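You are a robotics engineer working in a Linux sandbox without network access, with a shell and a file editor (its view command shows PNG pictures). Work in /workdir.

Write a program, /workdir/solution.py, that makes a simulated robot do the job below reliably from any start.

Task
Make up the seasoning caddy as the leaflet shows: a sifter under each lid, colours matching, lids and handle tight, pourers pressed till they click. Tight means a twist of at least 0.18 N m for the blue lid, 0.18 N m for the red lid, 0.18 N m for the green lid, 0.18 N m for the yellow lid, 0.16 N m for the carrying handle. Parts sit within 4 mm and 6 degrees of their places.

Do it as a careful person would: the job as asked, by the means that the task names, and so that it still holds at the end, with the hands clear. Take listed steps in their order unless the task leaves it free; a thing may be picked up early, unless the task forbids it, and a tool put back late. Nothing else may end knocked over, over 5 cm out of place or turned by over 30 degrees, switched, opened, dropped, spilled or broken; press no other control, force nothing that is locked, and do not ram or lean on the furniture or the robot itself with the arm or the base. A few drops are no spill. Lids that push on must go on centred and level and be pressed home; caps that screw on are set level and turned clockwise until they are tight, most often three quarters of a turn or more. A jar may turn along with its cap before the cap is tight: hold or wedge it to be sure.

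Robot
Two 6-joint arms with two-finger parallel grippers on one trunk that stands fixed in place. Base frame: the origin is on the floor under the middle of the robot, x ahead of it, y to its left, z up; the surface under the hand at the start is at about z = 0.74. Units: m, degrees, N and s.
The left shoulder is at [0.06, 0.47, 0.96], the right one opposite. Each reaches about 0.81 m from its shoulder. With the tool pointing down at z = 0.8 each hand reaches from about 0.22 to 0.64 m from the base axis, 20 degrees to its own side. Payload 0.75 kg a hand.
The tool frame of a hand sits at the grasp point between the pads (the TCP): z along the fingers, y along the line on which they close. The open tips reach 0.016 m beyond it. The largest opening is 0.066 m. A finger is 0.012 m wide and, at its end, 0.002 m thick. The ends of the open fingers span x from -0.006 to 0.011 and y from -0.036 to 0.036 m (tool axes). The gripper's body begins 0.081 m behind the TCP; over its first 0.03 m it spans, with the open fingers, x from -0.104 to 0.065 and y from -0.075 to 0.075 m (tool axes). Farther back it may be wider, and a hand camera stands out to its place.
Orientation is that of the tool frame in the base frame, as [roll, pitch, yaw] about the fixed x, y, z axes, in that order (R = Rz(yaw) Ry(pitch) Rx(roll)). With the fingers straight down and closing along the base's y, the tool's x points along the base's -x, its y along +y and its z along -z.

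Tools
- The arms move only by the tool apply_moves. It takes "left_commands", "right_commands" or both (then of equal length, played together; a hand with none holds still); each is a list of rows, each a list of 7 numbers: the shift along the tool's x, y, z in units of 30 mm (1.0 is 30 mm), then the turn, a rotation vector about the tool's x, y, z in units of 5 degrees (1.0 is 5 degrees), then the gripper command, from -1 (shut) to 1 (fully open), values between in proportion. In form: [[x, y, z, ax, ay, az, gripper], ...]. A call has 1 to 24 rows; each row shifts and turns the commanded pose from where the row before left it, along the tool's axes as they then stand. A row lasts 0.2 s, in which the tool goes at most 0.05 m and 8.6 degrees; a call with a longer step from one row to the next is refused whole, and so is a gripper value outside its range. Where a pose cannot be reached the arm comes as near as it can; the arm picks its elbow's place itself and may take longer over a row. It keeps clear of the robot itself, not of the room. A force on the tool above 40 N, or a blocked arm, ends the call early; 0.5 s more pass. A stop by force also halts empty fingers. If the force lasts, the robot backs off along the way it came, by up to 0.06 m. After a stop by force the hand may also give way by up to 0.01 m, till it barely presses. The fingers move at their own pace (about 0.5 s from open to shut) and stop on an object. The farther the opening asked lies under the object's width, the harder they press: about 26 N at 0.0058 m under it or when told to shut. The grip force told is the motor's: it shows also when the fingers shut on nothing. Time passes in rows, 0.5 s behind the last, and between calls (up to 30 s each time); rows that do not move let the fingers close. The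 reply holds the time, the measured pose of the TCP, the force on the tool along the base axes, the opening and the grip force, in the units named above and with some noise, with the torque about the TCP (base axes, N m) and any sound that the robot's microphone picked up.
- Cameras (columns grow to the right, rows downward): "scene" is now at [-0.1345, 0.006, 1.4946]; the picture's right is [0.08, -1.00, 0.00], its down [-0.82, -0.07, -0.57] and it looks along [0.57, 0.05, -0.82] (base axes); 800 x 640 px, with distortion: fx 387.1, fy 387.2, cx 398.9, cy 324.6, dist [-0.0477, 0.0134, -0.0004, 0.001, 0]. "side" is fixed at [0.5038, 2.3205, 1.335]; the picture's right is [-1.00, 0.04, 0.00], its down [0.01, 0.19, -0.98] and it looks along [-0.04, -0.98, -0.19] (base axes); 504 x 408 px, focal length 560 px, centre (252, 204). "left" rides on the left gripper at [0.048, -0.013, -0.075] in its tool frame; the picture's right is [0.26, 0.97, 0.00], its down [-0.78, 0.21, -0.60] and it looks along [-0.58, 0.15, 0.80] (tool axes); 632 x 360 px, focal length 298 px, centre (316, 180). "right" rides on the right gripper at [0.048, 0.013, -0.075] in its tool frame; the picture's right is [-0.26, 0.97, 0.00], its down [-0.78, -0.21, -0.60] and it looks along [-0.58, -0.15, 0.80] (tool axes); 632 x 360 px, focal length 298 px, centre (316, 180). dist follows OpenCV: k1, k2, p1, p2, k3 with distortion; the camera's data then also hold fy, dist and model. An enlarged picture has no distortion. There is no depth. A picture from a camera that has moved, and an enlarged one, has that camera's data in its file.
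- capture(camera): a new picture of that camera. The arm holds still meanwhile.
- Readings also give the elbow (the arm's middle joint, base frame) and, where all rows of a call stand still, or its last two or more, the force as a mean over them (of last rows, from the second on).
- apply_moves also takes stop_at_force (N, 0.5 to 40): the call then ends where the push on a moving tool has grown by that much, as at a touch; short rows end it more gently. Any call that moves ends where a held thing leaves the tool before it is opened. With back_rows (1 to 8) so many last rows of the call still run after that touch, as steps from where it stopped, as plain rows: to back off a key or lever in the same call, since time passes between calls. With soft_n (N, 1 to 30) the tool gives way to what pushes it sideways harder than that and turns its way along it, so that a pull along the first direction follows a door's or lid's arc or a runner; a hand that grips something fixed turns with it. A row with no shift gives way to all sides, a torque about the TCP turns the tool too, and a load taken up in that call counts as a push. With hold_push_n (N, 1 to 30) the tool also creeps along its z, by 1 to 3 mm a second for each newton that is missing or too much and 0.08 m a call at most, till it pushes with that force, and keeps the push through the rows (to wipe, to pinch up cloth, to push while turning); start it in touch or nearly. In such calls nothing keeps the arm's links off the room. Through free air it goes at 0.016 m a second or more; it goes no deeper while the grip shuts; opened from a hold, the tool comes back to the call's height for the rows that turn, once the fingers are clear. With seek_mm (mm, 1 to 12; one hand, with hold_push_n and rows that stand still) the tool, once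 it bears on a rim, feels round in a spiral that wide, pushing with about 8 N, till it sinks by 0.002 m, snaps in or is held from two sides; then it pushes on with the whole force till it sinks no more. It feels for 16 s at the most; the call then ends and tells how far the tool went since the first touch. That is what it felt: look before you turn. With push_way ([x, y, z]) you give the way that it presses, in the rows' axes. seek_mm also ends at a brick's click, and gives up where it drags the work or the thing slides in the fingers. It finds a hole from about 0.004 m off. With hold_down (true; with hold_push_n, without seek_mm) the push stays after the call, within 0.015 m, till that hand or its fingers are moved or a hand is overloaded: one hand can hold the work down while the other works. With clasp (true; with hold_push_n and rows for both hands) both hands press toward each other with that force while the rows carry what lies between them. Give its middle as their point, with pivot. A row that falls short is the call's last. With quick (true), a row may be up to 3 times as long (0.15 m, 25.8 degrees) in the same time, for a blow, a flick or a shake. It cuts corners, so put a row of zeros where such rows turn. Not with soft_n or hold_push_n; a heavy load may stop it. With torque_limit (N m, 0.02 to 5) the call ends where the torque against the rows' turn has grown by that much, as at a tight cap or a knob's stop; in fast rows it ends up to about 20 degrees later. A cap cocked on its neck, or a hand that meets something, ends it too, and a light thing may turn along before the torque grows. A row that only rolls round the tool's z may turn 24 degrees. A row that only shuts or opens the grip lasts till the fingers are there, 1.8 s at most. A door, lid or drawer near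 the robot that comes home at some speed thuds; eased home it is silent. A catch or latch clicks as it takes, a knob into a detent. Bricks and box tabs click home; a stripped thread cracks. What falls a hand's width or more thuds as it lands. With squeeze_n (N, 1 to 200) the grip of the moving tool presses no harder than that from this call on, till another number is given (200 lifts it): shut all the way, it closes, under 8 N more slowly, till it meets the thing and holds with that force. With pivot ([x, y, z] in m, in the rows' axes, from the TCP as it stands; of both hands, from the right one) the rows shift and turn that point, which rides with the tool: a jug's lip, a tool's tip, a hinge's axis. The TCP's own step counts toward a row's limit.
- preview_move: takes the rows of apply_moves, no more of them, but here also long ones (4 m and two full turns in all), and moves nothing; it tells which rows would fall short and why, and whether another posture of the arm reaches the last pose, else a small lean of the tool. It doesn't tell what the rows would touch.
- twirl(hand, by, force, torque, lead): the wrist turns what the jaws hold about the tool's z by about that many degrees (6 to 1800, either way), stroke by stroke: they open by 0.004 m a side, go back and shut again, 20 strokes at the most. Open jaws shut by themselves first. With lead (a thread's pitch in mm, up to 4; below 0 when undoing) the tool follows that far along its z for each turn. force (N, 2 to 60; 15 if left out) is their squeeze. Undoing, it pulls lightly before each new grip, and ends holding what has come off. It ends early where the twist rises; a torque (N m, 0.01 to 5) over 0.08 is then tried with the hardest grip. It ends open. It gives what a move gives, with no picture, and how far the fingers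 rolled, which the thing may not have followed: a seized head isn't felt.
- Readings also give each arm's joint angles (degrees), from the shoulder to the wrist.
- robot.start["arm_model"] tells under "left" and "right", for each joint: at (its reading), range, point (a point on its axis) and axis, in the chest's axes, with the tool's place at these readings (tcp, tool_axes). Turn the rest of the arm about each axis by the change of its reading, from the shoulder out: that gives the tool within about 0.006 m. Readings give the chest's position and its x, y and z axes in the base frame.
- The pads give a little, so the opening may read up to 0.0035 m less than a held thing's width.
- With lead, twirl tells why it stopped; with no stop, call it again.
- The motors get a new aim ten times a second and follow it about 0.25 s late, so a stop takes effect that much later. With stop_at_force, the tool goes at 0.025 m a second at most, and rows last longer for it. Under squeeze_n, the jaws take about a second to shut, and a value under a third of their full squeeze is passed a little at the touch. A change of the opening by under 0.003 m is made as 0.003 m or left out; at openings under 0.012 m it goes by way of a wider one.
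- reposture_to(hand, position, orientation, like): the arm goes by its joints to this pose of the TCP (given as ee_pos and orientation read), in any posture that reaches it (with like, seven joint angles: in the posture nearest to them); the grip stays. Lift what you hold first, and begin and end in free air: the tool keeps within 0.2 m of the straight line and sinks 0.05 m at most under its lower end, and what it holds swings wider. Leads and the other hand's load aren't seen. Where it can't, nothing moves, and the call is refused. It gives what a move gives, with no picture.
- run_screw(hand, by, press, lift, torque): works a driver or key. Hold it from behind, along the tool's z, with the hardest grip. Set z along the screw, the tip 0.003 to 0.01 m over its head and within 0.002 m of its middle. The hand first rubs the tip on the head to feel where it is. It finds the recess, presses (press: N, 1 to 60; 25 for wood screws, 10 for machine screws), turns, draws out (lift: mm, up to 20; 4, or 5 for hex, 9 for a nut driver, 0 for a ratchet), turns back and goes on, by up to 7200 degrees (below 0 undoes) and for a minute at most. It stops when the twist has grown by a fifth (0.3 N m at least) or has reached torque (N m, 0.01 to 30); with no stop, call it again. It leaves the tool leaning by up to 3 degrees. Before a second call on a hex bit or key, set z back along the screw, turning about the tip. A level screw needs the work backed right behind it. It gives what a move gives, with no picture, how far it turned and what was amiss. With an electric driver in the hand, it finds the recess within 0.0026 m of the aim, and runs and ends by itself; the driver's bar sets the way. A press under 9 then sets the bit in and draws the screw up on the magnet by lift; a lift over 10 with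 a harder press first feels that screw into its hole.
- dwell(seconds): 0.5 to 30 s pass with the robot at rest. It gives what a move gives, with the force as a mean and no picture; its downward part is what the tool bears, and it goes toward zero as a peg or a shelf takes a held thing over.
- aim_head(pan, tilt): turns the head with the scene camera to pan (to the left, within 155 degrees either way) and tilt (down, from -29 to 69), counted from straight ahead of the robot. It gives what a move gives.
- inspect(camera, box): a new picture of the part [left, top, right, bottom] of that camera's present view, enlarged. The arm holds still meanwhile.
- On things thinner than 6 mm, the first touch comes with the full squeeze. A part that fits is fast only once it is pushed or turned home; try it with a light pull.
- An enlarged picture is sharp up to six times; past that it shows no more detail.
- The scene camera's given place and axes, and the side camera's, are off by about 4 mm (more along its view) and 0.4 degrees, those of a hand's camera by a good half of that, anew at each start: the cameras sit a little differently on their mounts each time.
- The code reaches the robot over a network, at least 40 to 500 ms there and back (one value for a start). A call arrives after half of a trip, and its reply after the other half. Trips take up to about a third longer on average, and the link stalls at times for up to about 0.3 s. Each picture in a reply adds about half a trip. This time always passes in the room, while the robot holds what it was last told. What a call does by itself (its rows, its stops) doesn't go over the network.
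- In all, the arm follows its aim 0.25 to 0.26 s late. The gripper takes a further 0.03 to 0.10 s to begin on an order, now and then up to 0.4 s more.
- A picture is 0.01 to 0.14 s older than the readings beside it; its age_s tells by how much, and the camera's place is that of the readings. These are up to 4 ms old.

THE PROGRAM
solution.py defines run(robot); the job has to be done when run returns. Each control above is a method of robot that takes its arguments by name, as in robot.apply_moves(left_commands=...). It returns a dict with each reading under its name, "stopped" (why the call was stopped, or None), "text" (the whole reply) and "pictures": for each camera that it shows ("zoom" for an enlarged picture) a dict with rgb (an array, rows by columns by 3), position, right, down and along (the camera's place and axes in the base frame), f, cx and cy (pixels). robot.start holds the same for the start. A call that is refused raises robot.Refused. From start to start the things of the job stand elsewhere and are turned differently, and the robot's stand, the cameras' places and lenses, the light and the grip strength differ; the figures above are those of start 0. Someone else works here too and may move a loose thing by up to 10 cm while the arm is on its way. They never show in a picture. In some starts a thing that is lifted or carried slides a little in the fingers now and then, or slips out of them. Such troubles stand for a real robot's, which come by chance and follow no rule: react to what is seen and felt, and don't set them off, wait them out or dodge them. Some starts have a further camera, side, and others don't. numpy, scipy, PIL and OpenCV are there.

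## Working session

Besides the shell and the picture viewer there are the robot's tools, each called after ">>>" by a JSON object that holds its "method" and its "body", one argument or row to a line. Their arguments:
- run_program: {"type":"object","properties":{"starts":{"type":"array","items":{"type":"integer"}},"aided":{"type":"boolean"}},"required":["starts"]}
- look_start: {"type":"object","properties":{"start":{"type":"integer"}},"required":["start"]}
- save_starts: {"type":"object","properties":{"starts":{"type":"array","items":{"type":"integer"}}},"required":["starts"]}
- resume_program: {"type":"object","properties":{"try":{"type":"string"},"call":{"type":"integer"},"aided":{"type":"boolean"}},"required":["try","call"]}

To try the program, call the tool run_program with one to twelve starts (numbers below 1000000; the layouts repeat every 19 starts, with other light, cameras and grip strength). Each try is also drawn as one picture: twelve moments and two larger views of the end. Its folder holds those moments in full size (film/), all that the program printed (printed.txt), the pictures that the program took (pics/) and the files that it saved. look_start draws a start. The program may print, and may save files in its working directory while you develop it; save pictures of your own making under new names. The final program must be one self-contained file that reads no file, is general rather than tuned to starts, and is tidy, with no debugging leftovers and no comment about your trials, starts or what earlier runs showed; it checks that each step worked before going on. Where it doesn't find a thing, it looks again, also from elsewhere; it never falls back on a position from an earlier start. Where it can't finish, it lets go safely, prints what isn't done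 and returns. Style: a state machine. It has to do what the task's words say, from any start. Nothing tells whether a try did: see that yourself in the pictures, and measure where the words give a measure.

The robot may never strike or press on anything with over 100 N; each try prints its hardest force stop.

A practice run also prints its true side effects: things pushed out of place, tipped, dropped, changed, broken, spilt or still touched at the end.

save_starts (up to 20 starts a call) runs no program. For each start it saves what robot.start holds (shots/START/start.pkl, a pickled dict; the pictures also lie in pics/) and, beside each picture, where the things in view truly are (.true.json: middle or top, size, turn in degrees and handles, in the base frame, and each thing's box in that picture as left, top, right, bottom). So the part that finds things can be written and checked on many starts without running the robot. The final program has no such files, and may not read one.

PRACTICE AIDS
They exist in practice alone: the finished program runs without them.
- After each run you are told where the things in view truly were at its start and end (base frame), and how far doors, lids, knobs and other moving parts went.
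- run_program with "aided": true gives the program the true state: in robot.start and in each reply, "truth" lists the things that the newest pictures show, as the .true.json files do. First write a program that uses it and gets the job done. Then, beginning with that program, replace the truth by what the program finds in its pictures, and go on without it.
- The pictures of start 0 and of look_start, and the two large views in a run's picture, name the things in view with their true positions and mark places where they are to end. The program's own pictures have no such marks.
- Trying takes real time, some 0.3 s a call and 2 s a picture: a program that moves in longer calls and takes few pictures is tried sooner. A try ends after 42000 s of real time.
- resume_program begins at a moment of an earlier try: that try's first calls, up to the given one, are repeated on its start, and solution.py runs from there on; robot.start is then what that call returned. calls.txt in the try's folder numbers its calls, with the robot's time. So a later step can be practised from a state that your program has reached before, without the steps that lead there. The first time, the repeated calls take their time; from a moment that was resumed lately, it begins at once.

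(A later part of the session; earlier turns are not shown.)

```bash
cd /workdir && cat src/50_hand* src/55_world*
```

```text
# ---------------------------------------------------------------- hands

def box(xs, ys, zs, step=0.012):
    """Points that fill the faces of a box."""
    axes = [np.linspace(a, b, int(np.ceil((b - a) / step)) + 1) for a, b in (xs, ys, zs)]
    points = np.array(list(itertools.product(*axes)))
    return points[np.any((points == points.min(0)) | (points == points.max(0)), 1)]


TIP = 0.016
FINGER_X = 0.0025
# A finger's sections from its tip up: height over the tip, half its width, and where its two faces lie.
FINGER = np.array([[0.0, 0.0052, 0.0, 0.002], [0.052, 0.0215, 0.0045, 0.019], [0.063, 0.031, 0.0055, 0.023],
                   [0.095, 0.024, 0.008, 0.023]])
BODY = np.vstack([box((-0.024, 0.024), (-0.076, 0.076), (-0.104, -0.077)),
                  box((-0.035, 0.03), (-0.032, 0.032), (-0.23, -0.104)),
                  box((-0.037, 0.027), (-0.024, 0.024), (-0.014, 0.014)) @ rot_y(-27 * DEG) + [-0.072, 0, -0.126],
                  box((0.024, 0.066), (-0.026, 0.026), (-0.097, -0.071))])
# How far the parts that sit less firmly in the fingers are apt to slide along and across their axes, and to turn.
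SLIDES = {"pourer": (0.004, 0.003, 4 * DEG), "handle": (0.004, 0.003, 4 * DEG), "lid": (0.004, 0.0012, 10 * DEG)}


def finger_points(opening, side):
    """Points on the edges and faces of one finger, in the tool frame."""
    heights = np.r_[np.arange(0, 0.03, 0.003), np.arange(0.03, FINGER[-1, 0], 0.008)]
    half, *faces = (np.interp(heights, FINGER[:, 0], FINGER[:, k]) for k in (1, 2, 3))
    return np.vstack([np.stack([FINGER_X + x * half, side * (opening / 2 + face), TIP - heights], 1)
                      for x in (-1, 0, 1) for face in faces])


@functools.cache
def fingers(opening):
    return np.vstack([finger_points(opening, 1), finger_points(opening, -1)])


class Hand(Arm):
    """An arm with its camera."""

    def __init__(self, robot, name):
        super().__init__(robot, name)
        self.gain = None
        self.sightings = []
        self.held = self.grasp = None
        self.mishaps = []
        self.picture_offset = self.pose_in(robot.start["pictures"][name])[0] - chain(self.q)[0]
        self.rest = self.solve(np.array([0.22, -0.66 * self.side, 1.05]), hand_axes(-50 * DEG * self.side))

    def body(self, q):
        """Points on the gripper's body and under the forearm, at these joint readings."""
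        p, R = self.pose(q)
        joints = self.shoulder + chain(q)[2]
        return np.vstack([p + BODY @ R.T, np.linspace(joints[2], p - TOOL * R[:, 2], 20) - 0.05 * UP])

    def points(self, q, opening):
        """Points on the whole hand and on what it holds."""
        p, R = self.pose(q)
        load = self.held.rings(0.012).reshape(-1, 3) if self.held else np.zeros((0, 3))
        return np.vstack([self.body(q), p + np.vstack([fingers(opening), load]) @ R.T])

    # -- camera

    def pose_in(self, picture):
        """The tool's pose from the shoulder, as the motors told it when the picture was taken."""
        view = View(picture)
        R = view.R @ self.lens_axes.T
        return view.p - R @ self.lens - self.shoulder, R

    def look(self):
        picture = self.robot.capture(camera=self.name)["pictures"][self.name]
        p, R = self.pose_in(picture)
        q = inverse(p - self.picture_offset, R, self.q)
        self.q = self.q if q is None else q
        if self.gain is None:
            self.gain = ROOM_GREY / np.percentile(picture["rgb"].reshape(-1, 3), 60, axis=0)
        view = View(picture, self.camera(), self.gain)
        self.hide_fingers(view)
        return view

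    def hide_fingers(self, view):
        p, R = self.pose()
        for side in (1, -1):
            points = finger_points(self.width + 0.002, side)
            view.hide(p + points[points[:, 2] > -0.03] @ R.T, 2)
            view.hide(p + points[(points[:, 2] < -0.02) & (points[:, 2] > -0.06)] @ R.T, 2)

    def hide_in(self, view):
        p, R = self.pose()
        self.hide_fingers(view)
        view.hide(p + BODY[BODY[:, 2] > -0.15] @ R.T, 4)

    def frames(self, q, point):
        """Whether a point lies well inside the camera's picture at these joint readings."""
        place, axes = self.camera(q)
        ray = (point - place) @ axes
        return bool(np.all(np.abs(ray[:2]) < ray[2] * np.array([0.8, 0.45])))

    def sighting_poses(self, caddy, count):
        """Joint readings from which the camera sees the caddy, as unlike one another as can be."""
        random = np.random.default_rng(0)
        corners = caddy.place(np.array([[x, y, 0] for x in (-0.11, 0.11) for y in (-0.05, 0.05)]))
        lens, axes = self.mount()
        body = BODY[::7]
        toward = bearing(caddy.p - self.shoulder)
        options = []
        for _ in range(6000):
            way, tilt, roll = random.uniform([-1.5, -10 * DEG, -1.6], [1.5, 35 * DEG, 1.6])
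            R = hand_axes(toward + way, tilt) @ rot_z(roll)
            sight = unit((R @ axes) @ [*random.uniform([-0.35, -0.25], [0.35, 0.1]), 1])
            p = caddy.p - random.uniform(0.24, 0.42) * sight - R @ lens
            points = p + body @ R.T
            if p[2] < 0.92 or p[2] > 1.08 or p[0] < 0.25 or points[:, 0].max() > caddy.p[0] + 0.08:
                continue
            q = self.solve(p, R, margin=8 * DEG)
            if q is not None and abs(q[3]) < 60 * DEG:
                def rays(c):
                    place, turn = self.camera(q, c)
                    return (unit(corners - place) @ turn).ravel()
                c = self.calibration
                options.append((q, np.stack([rays(c + step) - rays(c) for step in np.diag(CALIBRATION_SPREAD)], 1)))
                if len(options) == 120:
                    break
        info, chosen = 1e-6 * np.eye(len(CALIBRATION_SPREAD)), []
        for _ in range(min(count, len(options))):
            q, J = options.pop(int(np.argmax([np.linalg.slogdet(info + J.T @ J)[1] for _, J in options])))
            info += J.T @ J
            chosen.append(q)
        tour = [self.q]
        while chosen:
            tour.append(chosen.pop(int(np.argmin([np.abs(q - tour[-1]).max() for q in chosen]))))
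        return tour[1:]

    def sight(self, caddy):
        """Adds a view of the caddy, whose place is known, to the calibration. False if it is not made out."""
        view = self.look()
        for _ in range(1 if self.sightings else 2):
            seen, _ = search_caddy(view, caddy.p, 0.08, caddy.yaw + np.arange(-12, 13, 2) * DEG)
            if not self.sightings:
                self.gain = BAMBOO / seen.colour(view)
                view.rgb = view.raw * np.float32(self.gain)
        view = view.moved(np.r_[0, 0, caddy.yaw - seen.yaw, caddy.p - seen.p], seen.p)
        view, edges, share = register(view, caddy)
        if share < 0.6 or len(edges[0]) < 120:
            return False
        self.sightings.append((self.q, view, edges))
        self.refit()
        return True

    def calibrate(self, caddy):
        """Looks at the caddy, whose place is known, from several poses, and goes back to rest."""
        self.sightings = []
        for q in self.sighting_poses(caddy, 8):
            self.swing(q)
            self.sight(caddy)
        self.swing(self.rest)
        if len(self.sightings) < 6 or self.refit() > 0.6:
            raise Trouble(f"the {self.name} hand's views of the caddy do not agree")
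        self.gain = BAMBOO / np.median([caddy.colour(view) for _, view, _ in self.sightings], 0)
        self.sightings = []

    def refit(self):
        """Fits the calibration to all sightings. Returns the scatter that is left, in pixels."""
        def residual(c):
            data = []
            for q, view, edges in self.sightings:
                view.p, view.R = self.camera(q, c)
                data.append(misfit(view, *edges))
            return np.concatenate(data), 3 * c / CALIBRATION_SPREAD
        self.calibration = gauss_newton(residual, self.calibration, 3)[0]
        return residual(self.calibration)[0].std()

    # -- moves

    def run(self, qs, **options):
        """Follows these joint readings to their end."""
        if qs is None:
            raise Trouble(f"the {self.name} hand cannot reach")
        stopped = qs and self.follow(qs, **options)
        if stopped:
            raise Trouble(f"the {self.name} hand was stopped: {stopped}")

    def move(self, p, R=None, step=0.03, **options):
        qs = self.line(p, R, step)
        self.run(qs and [self.sparing_waist(q, self.working_point(self.pose(q))) for q in qs], **options)

    def settle(self, p, R):
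        """Moves to a pose near by, and again while the joints come to rest too far from it."""
        for slack in (1.0, 1.2, 1.5, 2.0, 2.0):
            self.move(p, R, step=0.012)
            off = self.working_point(self.pose()) - self.working_point((p, R))
            if norm(off[:2]) < 0.0008 * slack and abs(off[2]) < 0.0015 * slack:
                break

    def working_point(self, pose):
        return self.carried(pose).p if self.held else pose[0]

    def parked(self):
        return np.abs(self.q - self.rest).max() < 5 * DEG

    def rise(self, height):
        """Goes straight up by this height, or as much of it as the arm reaches."""
        for share in (1.0, 0.75, 0.5, 0.25):
            qs = self.line(self.pose()[0] + share * height * UP)
            if qs:
                return self.run(qs)

    def ease(self):
        """Stops pushing and twisting, where it stands."""
        self.follow([self.q], free=False)

    def close_on(self, width, **options):
        """Shuts the fingers, and checks that they have met something of this width."""
        self.grip(0.0, **options)
        if not width - 0.0045 < self.width < width + 0.002:
            raise Trouble(f"the {self.name} hand's fingers stopped at {1000 * self.width:.1f} mm, not {1000 * width:.1f}")

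    def release(self, opening):
        self.held = None
        self.grip(opening)

    def twist(self):
        """The clockwise torque that the wrist's roll puts on an upright axis, the joint's friction included."""
        axis = self.pose()[1][:, 2]
        return self.torque @ axis / axis[2]

    def stroke(self, run, cap, push, limit):
        """Goes back to the first of a run of stances, grips a cap, turns it through them and lets go.

        With a limit, it turns by some 20 degrees at a time, till the twist has twice been over that.
        Returns how often it was.
        """
        grasp = run[0].grasp
        qs = self.path([(grasp_point(cap, grasp, stance.R), stance.R) for stance in run], run[0].q)
        self.run(qs and qs[:np.argmin(norm(qs - self.q))][::-1])
        self.settle(*self.pose(qs[0]))
        self.close_on(width_at(cap, grasp.height))
        over = 0
        for rows in np.array_split(qs[1:], max(1, round(swept(run) / (20 * DEG))) if limit else 1):
            self.run(list(rows), force=-push * UP, free=False)
            over += bool(limit and self.twist() > limit)
            if over == 2:
                break
        self.ease()
        self.release(run[0].opening)
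        return over

    def withdraw(self):
        """Stops pushing, lets go of all but a part that it carries, and rises."""
        self.ease()
        if not self.held and self.opening < self.width + 0.002:
            self.grip(min(self.width + 0.012, OPEN))
        self.rise(0.05 if self.held else 0.08)

    # -- what it holds

    def take(self, part, grasp):
        """Closes the fingers on a part; they draw it to the middle between them."""
        self.close_on(width_at(part, grasp.height))
        held = part.into(*self.pose())
        self.held = held.posed(held.at(grasp.height) * [1, 0, 1], held.axis * [1, 0, 1], grasp.height)
        self.grasp = grasp

    def carried(self, pose=None):
        """The held part, where it is with the tool at this pose."""
        return self.held.out_of(*(pose or self.pose()))

    def has_load(self):
        return self.width > width_at(self.held, self.grasp.height) - 0.008

    def check_load(self):
        if not self.has_load():
            raise Trouble(f"the {self.held} has left the {self.name} hand")

    def see_load(self, view):
        """Finds out from a view how the held part now lies in the fingers. False if it has slid or turned in them."""
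        self.check_load()
        (p, R), last, height = self.pose(), self.carried(), self.grasp.height
        across = np.cross(last.axis, R[:, 1])
        spread = SLIDES.get(last.kind, (0.004, 0.0012, 2 * DEG))
        lean = R * [DEG, min(spread[2] - DEG, 3 * DEG), DEG]

        def toll(shifts, turn):
            """How much plainer the part must show for such a slide to be believed."""
            off = np.hypot(np.hypot(shifts @ last.axis / spread[0], shifts @ across / spread[1]), turn / spread[2])
            return 0.02 * off + 0.08 * np.clip(off - 0.4, 0, 0.6)

        shifts = level_grid((-0.018, -0.009), (0.0091, 0.0091), 0, 0.0015).reshape(-1, 3) @ [last.axis, across, 0 * UP]
        turns = np.arange(-30, 31, 3) * DEG
        poses = [last.turned(rot(turn * R[:, 1]), height) for turn in turns]
        scores = np.array([pose.contrast(view, shifts, 0.0012, 2) - toll(shifts, turn) for pose, turn in zip(poses, turns)])
        starts = [last]
        for _ in range(4):
            k, j = np.unravel_index(scores.argmax(), scores.shape)
            starts.append(poses[k].shifted(shifts[j]))
            scores[np.ix_(np.abs(turns - turns[k]) < 4 * DEG, norm(shifts - shifts[j]) < 0.003)] = -1
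        fits = [fit_part([view], start, R * [0.0015, 0.0007, 0.0015], lean, (0.002, 0.001, 0.001))[0] for start in starts]
        part = max(fits, key=lambda fit: fit.clarity(view) - toll(fit.at(height) - last.at(height),
                                                                  angle_between(fit.axis, last.axis)))
        if part.clarity(view) < FAINT:
            raise Trouble(f"the {self.held} is not made out in the {self.name} hand")
        self.held = part.into(p, R)
        return norm(part.at(height) - last.at(height)) < 0.004 and angle_between(part.axis, last.axis) < 4 * DEG

    def placing(self, foot, near, axis=UP):
        """The tool pose nearest to the axes `near` that puts the held part's foot there, along this axis."""
        R = between(near @ self.held.axis, axis) @ near
        return foot - R @ self.held.p, R


# ---------------------------------------------------------------- the table as last seen

SPICES = ("blue", "red", "green", "yellow")
SAUCES = ("black", "orange")
# Each part with its site on the caddy, in the leaflet's order.
ASSEMBLY = ([(Part("jar", c), c) for c in SPICES] + [(Part("sifter", "white"), c) for c in SPICES]
            + [(Part("lid", c), c) for c in SPICES] + [(Part("cruet", c), c) for c in SAUCES]
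            + [(Part("pourer", c), c) for c in SAUCES] + [(Part("holder", "steel"), "steel"), (Part("handle", "wood"), "stud")])
# The height of a part's foot over the wells' floors where it enters its seat, where it rests in it, and where it is home.
Seat = namedtuple("Seat", "entry rest home")
SEATS = {
    "jar": Seat(WELL_DEPTH, 0.0, 0.0),
    "cruet": Seat(WELL_DEPTH, 0.0, 0.0),
    "holder": Seat(WELL_DEPTH, 0.0, 0.0),
    "sifter": Seat(0.070, 0.064, 0.064),
    "lid": Seat(0.074, 0.060, 0.0536),
    "pourer": Seat(0.104, 0.0965, 0.0956),
    "handle": Seat(0.030, 0.020, 0.015),
}
SLEEVE = (0.097, 0.069)
# The plate that the arms stand on.
PLATE_FRONT, PLATE_TOP = 0.19, 0.836


def step_name(part, site):
    return f"sifter on the {site} jar" if part.kind == "sifter" else str(part)


class World:
    """What stands on the table: the boards, the loose parts, and the parts on the caddy."""

    def __init__(self, caddy):
        self.caddy = caddy
        self.leaflet = self.edge = None
        self.trays = {}
        self.loose = []
        self.fitted = {}

    @property
    def missing(self):
        """The parts whose place is not known."""
        wanted, found = (Counter((part.kind, part.colour) for part in parts)
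                         for parts in ([part for part, _ in ASSEMBLY], self.parts()))
        return [Part(*key) for key in (wanted - found).elements()]

    def fit(self, part, site):
        self.fitted[part.kind, site] = part.into(self.caddy.p, self.caddy.R)

    def on_caddy(self, kind, site):
        return self.fitted[kind, site].out_of(self.caddy.p, self.caddy.R)

    def stack(self, site):
        """The parts at a site, from the lowest up."""
        return [self.on_caddy(kind, at) for kind, at in self.fitted if at == site]

    def align(self, site, point):
        """Notes that the parts at a site stand on the upright line through a point."""
        for part in self.stack(site):
            self.fit(part.posed(at_height(point, part.p[2])), site)

    def seat(self, part, site, height):
        """A part upright over its seat, with its foot at this height over the wells' floors."""
        point, under = self.caddy.site(site, height), [other for other in self.stack(site) if other.kind != part.kind]
        return part.posed(at_height(under[0].p, point[2]) if under else point)

    def sleeve(self):
        return Part("sleeve", "steel", at_height(self.trays["right"].at(*SLEEVE), TRAY_FLOOR))

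    def parts(self):
        return self.loose + [self.on_caddy(*key) for key in self.fitted]

    def before(self, part, eye):
        """The parts beside this one that lie nearer to an eye."""
        return [other for other in self.parts()
                if norm((other.middle - part.middle)[:2]) > 0.015 and norm(other.middle - eye) < norm(part.middle - eye)]

    def floor(self, points):
        """The points of the table, a tray or the caddy's top that lie straight under these."""
        points = np.array(points, float)
        points[..., 2] = TABLE
        for board, z in [*((tray, TRAY_FLOOR) for tray in self.trays.values()), (self.caddy, TOP)]:
            points[board.outside(points) < 0, 2] = z
        return points

    def floor_round(self, point, reach):
        return self.floor(level_grid(point[:2] - reach, point[:2] + reach, TABLE, 0.003).reshape(-1, 3))


class Relief:
    """The heights of all that stands on the table, on a grid; and the stances found among them so far."""

    CELL, LOW = 0.002, np.array([0.0, -0.9])
    GRID = level_grid(LOW, (1.0, 0.9), TABLE, CELL)

    def __init__(self, world, without=(), caddy=True):
        heights = np.where(self.GRID[..., 0] < PLATE_FRONT, PLATE_TOP, TABLE).astype(np.float32)
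        self.trays = list(world.trays.values())
        for tray in self.trays:
            outside = tray.outside(self.GRID)
            heights[outside < 0] = Tray.LEVEL
            heights[outside < -RIM - 0.001] = TRAY_FLOOR
        behind, aside = np.moveaxis(world.leaflet.local(self.GRID)[..., :2], -1, 0)
        slope = np.minimum((behind + 0.006) / LEAFLET_SLOPE[0], Leaflet.LENGTH) * LEAFLET_SLOPE[2]
        heights = np.maximum(heights, np.float32(TABLE + slope * (np.abs(aside) < Leaflet.WIDTH / 2 + 0.005)))
        parts = [world.sleeve()] + [part for part in world.loose if part not in without]
        if caddy:
            heights[world.caddy.outside(self.GRID) < 0] = TOP
            parts += [world.on_caddy(*key) for key in world.fitted if key not in without]
            parts.append(Part("stud", "steel", world.caddy.site("stud", WELL_DEPTH)))
        slices = [np.vstack(pair) for part in parts for pair in itertools.pairwise(part.rings(0.006, 24))]
        layer = np.zeros_like(heights)
        for points in sorted(slices, key=lambda points: points[:, 2].max()):
            hull = cv2.convexHull(np.int32(np.rint((points[:, 1::-1] - self.LOW[::-1]) / self.CELL)))
            cv2.fillConvexPoly(layer, hull, points[:, 2].max())
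        self.grown = {0: np.maximum(heights, layer)}
        self.stances = {}

    def cells(self, points):
        index = np.rint((points[..., :2] - self.LOW) / self.CELL).astype(int)
        return tuple(np.clip(index[..., k], 0, self.GRID.shape[k] - 1) for k in (0, 1))

    def under(self, points, margin):
        """The height of the tallest thing within a margin of each point, seen from above."""
        size = round(margin / self.CELL)
        if size not in self.grown:
            y, x = np.ogrid[-size:size + 1, -size:size + 1]
            self.grown[size] = cv2.dilate(self.grown[0], np.uint8(x * x + y * y <= size * size + 1))
        return self.grown[size][self.cells(points)]

    def clears(self, points, margin, above=0.001):
        return bool(np.all(points[..., 2] > self.under(points, margin) + above))

    def past_rim(self, point, points):
        """How far the low ones among these points reach past the middle of a tray's rim, seen from a point."""
        low = points[points[:, 2] < Tray.LEVEL + 0.002]
        return max(np.max((tray.outside(low) + RIM / 2) * -np.sign(tray.outside(point)), initial=-1.0) for tray in self.trays)

    def bare_room(self, height):
        """For each cell, how far off the nearest thing higher than this is; below zero inside one."""
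        bare = np.uint8(self.grown[0] <= height)
        return self.CELL * (cv2.distanceTransform(bare, cv2.DIST_L2, 5) - cv2.distanceTransform(1 - bare, cv2.DIST_L2, 5))
```

```bash
cd /workdir && cat src/80_job*
```

```text
# ---------------------------------------------------------------- the job

PITCH = {"lid": 0.003, "handle": 0.00125}
# In N m: the twist that counts as tight, and what at least is allowed for the friction in the wrist.
TIGHT, LEAST_IDLE_TWIST = 0.18, 0.15
# Downward pushes in N: to seat a part, to keep a jar from turning along, and to make a pourer click.
SEATING_PUSH = 4.0
SCREW_PUSHES = (9.0, 13.0)
PRESS_PUSHES = (0, 6, 12, 16, 19, 22, 24, 26, 28, 30, 32)
# Where a part is tried again when it has met the rim of its seat.
RETRY_OFFSETS = [np.zeros(3), np.zeros(3), *(0.0013 * heading(np.array([0, 180, 90, 270]) * DEG))]
# How far above its home a cap that has come tight may seem to stand; higher up, it has jammed on its thread.
HOME_TOLERANCE = 0.003
ATTEMPTS = 6


class Job:
    """The state machine. Each state is a method that does its work and returns the next state."""

    def __init__(self, robot):
        self.robot = robot
        self.hands = [Hand(robot, side) for side in SIDES]
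        self.eye = Eye(robot)
        self.world = None
        self.steps = list(ASSEMBLY)
        self.source = self.stance = self.seen_near = None
        self.slides = self.searches = 0
        self.failures = Counter()

    def run(self, state):
        while state:
            try:
                state = state()
            except (Trouble, self.robot.Refused) as trouble:
                print(f"{self.doing()}: {trouble}")
                self.failures[len(self.steps)] += 1
                state = self.recover

    def doing(self):
        return step_name(*self.steps[0]) if self.steps else "clearing the hands"

    # -- moves that mind the room

    def other(self, hand):
        return self.hands[hand is self.hands[0]]

    def carrier(self):
        return next(hand for hand in self.hands if hand.held)

    def upper_first(self):
        return sorted(self.hands, key=lambda hand: -hand.pose()[0][2])

    def travel(self, hand, q, opening=None):
        """Takes a hand over everything to these joint readings."""
        hand.opening = opening or hand.opening
        other = self.other(hand)
        route = None if q is None else plan_route(hand, Relief(self.world), hand.q, q, max(hand.opening, hand.width),
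                                                  other.points(other.q, other.width))
        if route is None:
            raise Trouble(f"no free way for the {hand.name} hand")
        hand.run([q for a, b in itertools.pairwise(route) for q in joint_steps(a, b)])

    def hover(self, stance, point, height):
        """Takes the open hand at least this high over a stance, and returns its view of a point there."""
        self.travel(stance.hand, viewpoint(Relief(self.world), stance, point, height), OPEN)
        return stance.hand.look()

    def descend(self, stance, p, R, height):
        """Takes a hand to this height over a pose near a stance, and straight down to that pose."""
        hand = stance.hand
        q = hand.solve(p, R, stance.q)
        self.travel(hand, q if q is None else raised(hand, q, p[2] + height), None if hand.held else stance.opening)
        hand.move(p + 0.02 * UP, R)
        hand.settle(p, R)

    def reach(self, stance, part):
        """Takes the open hand down round a part that lies a little off where a stance expects it."""
        self.descend(stance, grasp_point(part, stance.grasp, stance.R), stance.R, clearance(part, stance))

    def park(self, *hands):
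        for hand in hands or self.upper_first():
            if not hand.parked():
                self.travel(hand, hand.rest)
                hand.restart(hand.rest)

    # -- looks at the caddy

    def see_caddy(self, hand, view):
        """Brings the caddy's pose up to date from a hand's view. Returns whether it has stayed where it was."""
        last, other = self.world.caddy, self.other(hand)
        covering = ([hand.carried()] if hand.held else []) + ([] if other.parked() else [other])
        if not follow_caddy(self.world, view, covering):
            raise Trouble(f"the {hand.name} camera does not make out the caddy")
        return norm(self.world.caddy.p - last.p) + 0.15 * abs(wrap(self.world.caddy.yaw - last.yaw)) < 0.008

    def see_work(self, hand):
        """Looks at the part in a hand and at its seat. Returns whether both have stayed where they were."""
        view = hand.look()
        steady = [hand.see_load(view), self.see_caddy(hand, view)]
        follow_stack(self.world, view.without([hand.carried()]), self.steps[0][1])
        return all(steady)

    def see_seated(self, stance):
        """Hovers over a stance, and returns the part of the present step as the camera sees it on its seat; or None."""
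        part, site = self.steps[0]
        top, seat = self.world.on_caddy(part.kind, site), SEATS[part.kind]
        view = self.hover(stance, top.mark, clearance(top, stance))
        if not self.see_caddy(stance.hand, view):
            raise Trouble("the caddy has moved")
        view = view.without(self.world.before(top, view.p))
        fits = [fit_part([view], self.world.seat(part, site, height), np.diag([0.0015, 0.0015, 0.003]),
                         np.diag([1, 1, 0]) * DEG, (0.004, 0.003, 0.002, 0.001, 0.001))[0]
                for height in np.arange(seat.home, seat.rest + 0.007, 0.003)]
        found = max(fits, key=lambda fit: fit.plainness(view) - 5 * abs(fit.p[2] - top.p[2]))
        return found if found.plainness(view) > PLAIN else None

    def sight_top(self, stance):
        """Hovers over a stance, and returns the part of the present step upright where the camera sees it."""
        top = self.see_seated(stance)
        if top is None:
            raise Trouble("it is not seen on its seat")
        top = top.pointing(UP)
        self.world.fit(top, self.steps[0][1])
        return top

    def to_go(self, part):
        """How far the part of the present step stands above its home."""
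        return part.p[2] - self.world.caddy.site(self.steps[0][1], SEATS[part.kind].home)[2]

    # -- states: getting ready

    def set_up(self):
        """Takes stock of the table, and calibrates each hand on the caddy."""
        for hand in self.hands:
            hand.swing(hand.rest)
            hand.restart(hand.rest)
        world = self.eye.first_survey()
        self.eye.survey(world, SIDES)
        for hand in self.hands:
            hand.calibrate(world.caddy)
        self.world = world
        return self.survey

    def survey(self):
        self.park()
        if not self.steps:
            return self.finish
        part, site = self.steps[0]
        self.eye.survey(self.world, SIDES if self.world.missing else [USUAL_SIDE[part.kind]])
        return self.slide

    def slide(self):
        """Draws the caddy to where both hands can work on it."""
        part, site = self.steps[0]
        path = plan_slide(self.world) if self.slides < 8 else None
        hand, pinch, count = plan_pinch(self.world, self.hands, path) if path else (None, None, 0)
        if hand is None:
            return self.check if (part.kind, site) in self.world.fitted else self.fetch
        self.slides += 1
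        wall = pinch[0]
        p, R = pinch_pose(path[0], *pinch)
        stance = Stance(0, hand, None, p, R, hand.solve(p, R), wall.width + 0.016)
        if not self.see_caddy(hand, self.hover(stance, p, 0.04)):
            raise Trouble("the caddy has moved")
        self.descend(stance, *pinch_pose(self.world.caddy, *pinch), 0.04)
        hand.close_on(wall.width)
        hand.run(hand.path([pinch_pose(caddy, *pinch) for caddy in path[1:count]]), free=False)
        hand.release(stance.opening)
        self.world.caddy = path[count - 1]
        hand.rise(0.04)
        return self.survey

    # -- states: bringing a part

    def candidates(self):
        """The loose parts that would do for the present step."""
        wanted = self.steps[0][0]
        return [part for part in self.world.loose if (part.kind, part.colour) == (wanted.kind, wanted.colour)]

    def target(self):
        part, site = self.steps[0]
        return self.world.seat(part, site, SEATS[part.kind].rest)

    def search(self):
        """Looks all over the table for a part that has not been seen standing, and that may have fallen."""
        part = self.steps[0][0]
        for view, spot, reach in self.search_views():
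            for wanted in (part, Fallen(part.kind, part.colour)):
                find_missing(self.world, view, [wanted], spot, reach)
                if self.candidates():
                    self.park()
                    return self.fetch
        raise Trouble("it is nowhere to be seen")

    def search_views(self):
        """Views with the spot and the reach to search in each: every other time the scene camera's, then the hands'."""
        self.searches += 1
        if self.searches % 2:
            yield from ((view, spot, 0.25) for view, spot in self.eye.areas(self.world, SIDES).values())
        for hand in self.hands:
            for spot, q in plan_lookouts(self.world, hand, (self.searches % 3 - 1) * 60 * DEG):
                self.travel(hand, q, OPEN)
                yield hand.look(), spot, 0.16
            self.park()

    def fetch(self):
        """Picks the part up so that the same hand can seat it."""
        if not self.candidates():
            return self.search
        plans = [(plan_transfer(self.hands, Relief(self.world, [part]), part, self.target(), GRIPS[part.kind]), part)
                 for part in self.candidates() if not part.fallen]
        plans = [(*plan, part) for plan, part in plans if plan]
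        if not plans:
            return self.relay
        _, stance, _, part = min(plans, key=lambda plan: plan[0])
        return self.place if self.pick(part, stance) else self.fetch

    def relay(self):
        """Moves the part to a spot from which a hand can seat it; stands it up again if it has fallen."""
        for part in self.candidates():
            plan = plan_relay(self.world, self.hands, Relief(self.world, [part]), part, self.target())
            if plan:
                _, pick, drop, spot = plan
                if not self.pick(part, pick):
                    return self.fetch
                self.set_down(drop, spot)
                return self.survey
        raise Trouble("no hand can bring it")

    def pick(self, part, stance):
        """Takes a part up. False if, seen from near by, it lies so differently that it needs a new plan."""
        hand = stance.hand
        self.park(self.other(hand))
        view = self.hover(stance, part.mark, clearance(part, stance))
        self.world.loose.remove(part)
        found = refind(self.world, view, part, 0.009, doubt=self.failures[len(self.steps)] > 0)
        if found is None:
            raise Trouble(f"the {hand.name} camera does not see it where it was")
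        if angle_between(part.axis, found.axis) > 8 * DEG and part is not self.seen_near:
            self.world.loose.append(found)
            self.seen_near = found
            return False
        stance = stance._replace(R=between(part.axis, found.axis) @ stance.R)
        self.reach(stance, found)
        p = grasp_point(found, stance.grasp, stance.R)
        if hand.pose()[0][2] > p[2] + 0.002:
            # A fingertip stands on a tray's rim, and comes off it as the fingers draw in.
            hand.grip(width_at(part, stance.grasp.height) + 0.002)
            hand.settle(p, stance.R)
        hand.take(found, stance.grasp)
        self.source = found
        hand.rise(0.04)
        hand.check_load()
        return True

    def set_down(self, stance, part):
        """Sets what a hand holds down in the pose of this part, and lets go."""
        hand = stance.hand
        self.descend(stance, *hand.placing(part.p, stance.R, part.axis), 0.035)
        hand.release(stance.opening)
        self.world.loose.append(part)
        hand.rise(clearance(part, stance))

    def put_away(self, hand):
        """Sets what a hand holds down on a bare spot near by, or else where it came from."""
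        relief = Relief(self.world)
        spots = itertools.islice(free_spots(self.world, relief, hand.held, (hand.pose()[0] + self.source.p) / 2), 40)
        options = [(stance, spot) for spot in [*spots, self.source] for stance in stances(hand, relief, spot, hand.grasp, 0.035)[:1]]
        if not options:
            raise Trouble(f"the {hand.name} hand finds no place for the {hand.held}")
        self.set_down(*min(options, key=lambda option: option[0].cost))

    def place(self):
        """Sets the held part into its seat and lets go. Where it meets the rim, it is lifted and tried again."""
        hand, (part, site) = self.carrier(), self.steps[0]
        for offset in RETRY_OFFSETS:
            stance = self.line_up(hand)
            if self.insert(hand, stance.R, offset):
                break
        else:
            raise Trouble("it does not go into its seat")
        seated = hand.carried()
        hand.release(stance.opening)
        self.world.fit(part.posed(at_height(seated.mark, self.target().p[2])), site)
        hand.rise(clearance(seated, stance))
        self.stance = stance
        return self.check

    def over_seat(self, hand, near, height, offset=0):
        """The tool pose nearest to the axes `near` that holds the part upright at this height in or over its seat."""
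        return hand.placing(self.world.seat(*self.steps[0], height).p + offset, near)

    def line_up(self, hand):
        """Holds the part just over its seat, and returns the stance in which to lower it."""
        entry = SEATS[hand.held.kind].entry
        for _ in range(5):
            options = stances(hand, Relief(self.world), self.target(), hand.grasp, 0.03)
            if not options:
                raise Trouble(f"the {hand.name} hand cannot reach its seat")
            stance = min(options, key=lambda stance: stance.cost + 0.2 * norm(stance.q - hand.q))
            self.travel(hand, hand.solve(*self.over_seat(hand, stance.R, entry + 0.016), stance.q))
            if self.see_work(hand):
                hand.move(*self.over_seat(hand, stance.R, entry + 0.008))
                if self.see_work(hand):
                    return stance
        raise Trouble("things keep moving")

    def insert(self, hand, near, offset):
        """Lowers the held part into its seat. If it does not go in, lifts it again and returns False."""
        seat = SEATS[hand.held.kind]

        def pose(height):
            return self.over_seat(hand, near, height, offset)

        def is_down():
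            part = hand.carried()
            return part.p[2] < self.target().p[2] + 0.4 * (seat.entry - seat.rest) and part.axis[2] > np.cos(8 * DEG)

        hand.settle(*pose(seat.entry + 0.004))
        above = pose(seat.entry + 0.014)
        hand.move(*pose(seat.rest - 0.002), step=0.005, free=False)
        if not is_down():
            hand.move(*pose(seat.rest - 0.002), force=-SEATING_PUSH * UP, free=False)
        hand.ease()
        hand.see_load(hand.look())
        if is_down():
            return True
        hand.move(*above, free=False)
        return False

    def check(self):
        """Looks whether the part sits in its seat, if need be from several sides."""
        part, site = self.steps[0]
        found = None
        for stance in itertools.islice(self.viewing_stances(), 3):
            self.park(self.other(stance.hand))
            found, target = self.see_seated(stance) or found, self.target()
            if found and norm((found.p - target.p)[:2]) < 0.003 and found.p[2] < target.p[2] + 0.003 \
                    and found.axis[2] > np.cos(5 * DEG):
                self.world.fit(part.posed(at_height(found.p, min(found.p[2], target.p[2]))), site)
                self.world.align(site, found.mark)
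                return {"lid": self.screw, "handle": self.screw, "pourer": self.press}.get(part.kind, self.step_done)
        del self.world.fitted[part.kind, site]
        self.world.loose += [found] if found else []
        raise Trouble("it does not sit in its seat")

    def viewing_stances(self):
        """The stance in which the part was set in, if the hand is still there; then others, each unlike those before."""
        part, site = self.steps[0]
        used = [self.stance] if self.stance and not self.stance.hand.parked() else []
        yield from used
        for stance in plan_pick(self.hands, self.at_site(), self.world.on_caddy(part.kind, site), GRIPS[part.kind]):
            if not any(alike(stance.R, other.R) for other in used):
                used.append(stance)
                yield stance

    # -- states: fastening a part

    def at_site(self):
        """The relief without the parts at the present step's site."""
        return Relief(self.world, [key for key in self.world.fitted if key[1] == self.steps[0][1]])

    def screw(self):
        """Runs a lid or the handle down its thread. The handle comes tight so, as the caddy holds against it."""
        part, site = self.steps[0]
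        run = plan_stroke(self.hands, self.at_site(), self.world.on_caddy(part.kind, site))
        if run is None:
            raise Trouble("no hand can turn it")
        self.park(self.other(run[0].hand))
        cap = self.sight_top(run[0])
        for push in SCREW_PUSHES:
            tight = self.turn(run, cap, push, feel=part.kind == "handle")
            cap = self.sight_top(run[0])
            if part.kind == "lid" and self.to_go(cap) < 0.002:
                break
            if tight and self.to_go(cap) < HOME_TOLERANCE:
                return self.step_done
        if part.kind == "handle":
            raise Trouble("it does not come tight")
        return self.tighten

    def tighten(self):
        """One hand holds a jar while the other twists its lid tight."""
        site = self.steps[0][1]
        jar, lid = self.world.on_caddy("jar", site), self.world.on_caddy("lid", site)
        plan = plan_tightening(self.hands, self.at_site(), jar, lid)
        if plan is None:
            raise Trouble("the hands cannot both reach it")
        _, hold, run = plan
        holder, turner = hold.hand, run[0].hand
        self.park(turner)
        self.reach(hold, jar.posed(at_height(self.sight_top(hold).p, jar.p[2])))
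        holder.close_on(width_at(jar, hold.grasp.height))
        holding = holder.q
        tight = self.turn(run, self.sight_top(run[0]), SEATING_PUSH, feel=True)
        self.park(turner)
        holder.run([holding], free=False)
        holder.release(hold.opening)
        holder.rise(clearance(lid, hold))
        if not tight or self.to_go(self.sight_top(hold)) > HOME_TOLERANCE:
            raise Trouble("it does not come tight")
        return self.step_done

    def turn(self, run, cap, push, feel):
        """Turns a cap home, stroke by stroke, and takes the hand off. With feel, returns whether it came tight."""
        hand = run[0].hand
        self.reach(run[0], cap)
        hand.run(hand.path([(grasp_point(cap, stance.grasp, stance.R), stance.R) for stance in run[1:5]]))
        limit = max(hand.twist(), LEAST_IDLE_TWIST) + TIGHT if feel else None
        sinking, over = PITCH[cap.kind] * swept(run) / (2 * np.pi), 0
        for _ in np.arange(0, max(self.to_go(cap), 0) + (0.0015 if feel else 0.0005), sinking):
            over += hand.stroke(run, cap, push, limit)
            cap = cap.shifted(-np.clip(self.to_go(cap), 0, sinking) * UP)
            if over >= 2:
                break
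        self.world.fit(cap, self.steps[0][1])
        hand.rise(clearance(cap, run[0]))
        return over >= 2

    def press(self):
        """Presses a pourer by its collar, with a fingertip on each side of its spout, till it clicks."""
        if any(hand.heard_click for hand in self.hands):
            return self.step_done
        part, site = self.steps[0]
        options = plan_pick(self.hands, self.at_site(), self.world.on_caddy(part.kind, site), PRESS)
        if not options:
            raise Trouble("no hand can press it")
        stance = options[0]
        hand, R = stance.hand, stance.R
        self.park(self.other(hand))
        pourer = self.sight_top(stance)
        # Leaning fingers bear with a corner of their tips.
        p = grasp_point(pourer, stance.grasp, R) - 0.004 * min(stance.grasp.angle / (15 * DEG), 1) * R[:, 0]
        self.descend(stance._replace(opening=0.014), p + 0.004 * UP, R, 0.035)
        for push in PRESS_PUSHES:
            hand.run([hand.solve(p, R, stance.q)], force=-push * UP, free=False)
            if hand.heard_click:
                break
        hand.move(p + 0.01 * UP, R, free=False)
        hand.rise(0.025)
        if not hand.heard_click:
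            raise Trouble("it does not click")
        self.sight_top(stance)
        return self.step_done

    def step_done(self):
        print(f"{self.doing()}: done")
        self.steps.pop(0)
        self.searches = 0
        for hand in self.hands:
            hand.mishaps, hand.heard_click = [], False
        return self.survey

    # -- states: trouble, and the end

    def recover(self):
        """Takes the hands off the work after a failure, and puts back what they hold."""
        failures = self.failures[len(self.steps)]
        if failures > ATTEMPTS + 2:
            return self.give_up
        for hand in self.upper_first() if self.world else []:
            if hand.held and not hand.has_load():
                if norm((hand.carried().p - self.target().p)[:2]) < 0.02:
                    # It may have dropped into its seat, which is checked next.
                    self.world.fit(self.target(), self.steps[0][1])
                hand.held = None
            if not hand.parked():
                hand.mishaps.append(hand.pose()[1])
                hand.withdraw()
            if hand.held:
                self.put_away(hand)
            self.park(hand)
            hand.restart(hand.rest)
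        if failures >= ATTEMPTS:
            return self.give_up
        return self.survey if self.world else self.set_up

    def give_up(self):
        """Lowers whatever a hand still holds onto what lies under it, lets go, and tells what is left."""
        for hand in self.hands:
            with contextlib.suppress(Trouble, self.robot.Refused):
                if hand.held:
                    points = hand.points(hand.q, hand.width)
                    hand.move(hand.pose()[0] - np.min(points[:, 2] - Relief(self.world).under(points, 0.002)) * UP, step=0.012)
                    hand.held = None
                if not hand.parked():
                    hand.withdraw()
        print("Not done:", ", ".join(step_name(*step) for step in self.steps) or "clearing the hands")

    def finish(self):
        print("The caddy is made up.")


def run(robot):
    job = Job(robot)
    job.run(job.set_up)
```

```bash
cd /workdir && cat src/70_eye* 
```

```text
# ---------------------------------------------------------------- the scene camera

WORK_AREA = np.array([0.47, 0.07])
SIDES = {"left": 1, "right": -1}
USUAL_SIDE = {"jar": "left", "cruet": "left", "pourer": "left", "holder": "left",
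              "sifter": "right", "lid": "right", "handle": "right"}


def turned(kind, x, y, degrees):
    return [kind(x, y, angle * DEG) for angle in degrees]


def follow_caddy(world, view, covering=()):
    """Brings the caddy's pose up to date from a view, if that shows enough of it. False if it is not made out."""
    last, clear = world.caddy, view.without([*world.parts(), *covering])
    if last.in_sight(clear) < 50:
        return True
    world.caddy, share_here = fit_board(clear, last)
    if share_here > 0.65:
        return True
    world.caddy = search_caddy(view.without(covering), last.p, 0.13, last.yaw + np.arange(-60, 61, 2) * DEG)[0]
    moved, share = fit_board(view.without([*world.parts(), *covering]), world.caddy, (0.008, 0.006, 0.004, 0.002, 0.001))
    world.caddy = moved if share > 0.65 else last
    return share > 0.65 or share_here > 0.45


def follow_stack(world, view, site):
    """Brings the place of the parts at a site up to date, as far as a view shows one of them."""
    for k in range(len(world.stack(site))):
        part, *above = world.stack(site)[k:]
        clear = view.without([*above, *world.before(part, view.p)])
        found = fit_part([clear], part, np.diag([0.001, 0.001, 0.0005]), np.zeros((3, 3)))[0]
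        if found.match(clear) > 0.45:
            world.align(site, found.p)


def refind(world, view, part, reach, doubt=False):
    """A resting part as a view shows it, within reach of where it was; or None. In doubt, it may have fallen over."""
    view, floor = view.without(world.before(part, view.p)), world.floor_round(part.mark, 0.018)
    found = refine_resting(view, part, reach, np.arange(-3, 4) * (2 if part.kind == "handle" else 10) * DEG)
    if part.kind == "pourer" or part.fallen:
        # From one side their ways of resting look much alike, so each view judges that anew.
        found = likeliest(view, [found, find_resting(view, part, floor)])
    elif doubt:
        standing = Fallen(part.kind, part.colour, found.p, found.axis)
        fallen = find_resting(view, standing, floor) or standing
        if fallen.axis @ found.axis < np.cos(20 * DEG) and fallen.evidence(view) > max(standing.evidence(view) + 3, AMPLE):
            found = fallen
    return found if found.plainness(view) > PLAIN else None


def find_missing(world, view, parts, around, reach):
    """Looks for these missing parts on the floor round a point, and notes those that the view shows."""
    view = view.without(world.parts())
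    view.hide(world.leaflet.edges(view.p)[0][0], 3)
    floor = world.floor_round(around, reach)
    floor = floor[world.edge.local(floor)[:, 0] > -0.01]
    if not any(part.fallen for part in parts):
        view.hide(world.caddy.place(box(*zip(-Caddy.HALF, Caddy.HALF), (TABLE - TOP, 0), 1)), 2)
        floor = floor[world.caddy.outside(floor) > 0.005]
    for part in parts:
        for other in world.loose:
            floor = floor[~other.holds(floor + 0.008 * UP, BULK[other.kind], 0.008)]
        fits = [find_resting(view, part, floor)]
        if part.kind == "handle":
            fits.append(fit_part([view], part.posed(world.sleeve().p), 0.003 * np.eye(3), np.diag([2, 2, 0]) * DEG,
                                 (0.005, 0.003, 0.002, 0.001))[0])
        found = likeliest(view, fits)
        if found and found.match(view) > SURE[part.kind] and (found.evidence(view) > AMPLE or not part.fallen):
            found.hide_in(view)
            world.loose.append(found)


class Eye:
    """The scene camera, set right by its first view of the caddy."""

    def __init__(self, robot):
        self.robot = robot
        self.wide = self.pose = self.gain = None

    def tile(self, xs, ys, zs=(TABLE, TABLE)):
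        """An enlarged view of a box."""
        pixels = self.wide.project(box(xs, ys, zs, 1))
        frame = [*np.maximum(pixels.min(0), 0), *np.minimum(pixels.max(0), self.wide.size)]
        picture = self.robot.inspect(camera="scene", box=[float(v) for v in frame])["pictures"]["zoom"]
        return View(picture, self.pose, self.gain)

    def middle(self, y):
        return self.tile((0.2, 0.76), (y - 0.22, y + 0.22))

    def beside(self, y):
        return self.tile((0.25, 0.7), (y - 0.21, y + 0.21), (TABLE, TABLE + 0.06))

    def find_caddy(self):
        for pan in (8, -10, 26):
            self.robot.aim_head(pan=pan, tilt=50)
            picture = self.robot.capture(camera="scene")["pictures"]["scene"]
            self.pose, self.wide = None, View(picture, gain=ROOM_GREY / np.median(picture["rgb"].reshape(-1, 3), 0))
            caddy = search_caddy(self.wide, WORK_AREA, 0.25, np.arange(0, 360, 3) * DEG)[0]
            self.gain = BAMBOO / caddy.colour(self.wide)
            view = self.middle(caddy.p[1])
            caddy = fit_board(view, caddy, (0.008, 0.006, 0.004, 0.002))[0]
            view, _, share = register(view, caddy)
            if share > 0.7:
                self.pose = view.p, view.R
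                self.wide = View(picture, self.pose, self.gain)
                return caddy
        raise Trouble("the caddy is nowhere to be seen")

    def first_survey(self):
        """Finds the caddy, the trays, the leaflet and the table's edge."""
        world = World(self.find_caddy())
        for side, sign in SIDES.items():
            y = world.caddy.p[1] + 0.31 * sign
            view = self.beside(y)
            world.trays[side] = fit_board(view, search(view, turned(Tray, 0.48, y, range(-8, 9, 2)), 0.09, 0.005, 2)[0])[0]
        x, y = np.mean([tray.p[:2] for tray in world.trays.values()], 0)
        leaflet = search(self.wide, turned(Leaflet, x + 0.2, y, range(-12, 13, 2)), (0.12, 0.15), 0.007)[0]
        world.leaflet = fit_board(self.wide, leaflet, (0.008, 0.005))[0]
        world.edge = search(self.wide, turned(TableEdge, x - 0.22, y, np.arange(-3, 3.1, 0.5)), (0.06, 0), 0.003)[0]
        return world

    def areas(self, world, sides):
        """Views of the table on these sides of the caddy and in the middle, each with the point that it is aimed at."""
        y = np.mean([tray.p[1] for tray in world.trays.values()])
        areas = {side: (self.beside(world.trays[side].p[1]), world.trays[side].p) for side in sides}
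        areas["middle"] = self.middle(y), np.array([WORK_AREA[0], y])
        if not follow_caddy(world, areas["middle"][0]):
            raise Trouble("the caddy is not made out")
        for view, _ in areas.values():
            view.hide(world.edge.place(box((-0.2, 0), (-1, 1), (0, 0), 0.1)), 2)
        return areas

    def survey(self, world, sides):
        """Brings the caddy and the loose parts on these sides of it up to date."""
        areas = self.areas(world, sides)
        for part in sorted(world.loose, key=lambda part: part.p[0]):
            view, centre = min(areas.values(), key=lambda area: abs(area[1][1] - part.p[1]))
            if abs(centre[1] - part.p[1]) < 0.21:
                world.loose.remove(part)
                hidden = part.in_sight(view.without(world.before(part, view.p))) < 0.5 * part.in_sight(view)
                found = part if hidden else refind(world, view, part, 0.006)
                world.loose += [found] if found else []
        for usual in (True, False):
            for side, (view, centre) in areas.items():
                parts = [part for part in world.missing if (USUAL_SIDE[part.kind] == side) == usual]
                find_missing(world, view, sorted(parts, key=lambda part: list(USUAL_SIDE).index(part.kind)), centre, 0.25)
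```

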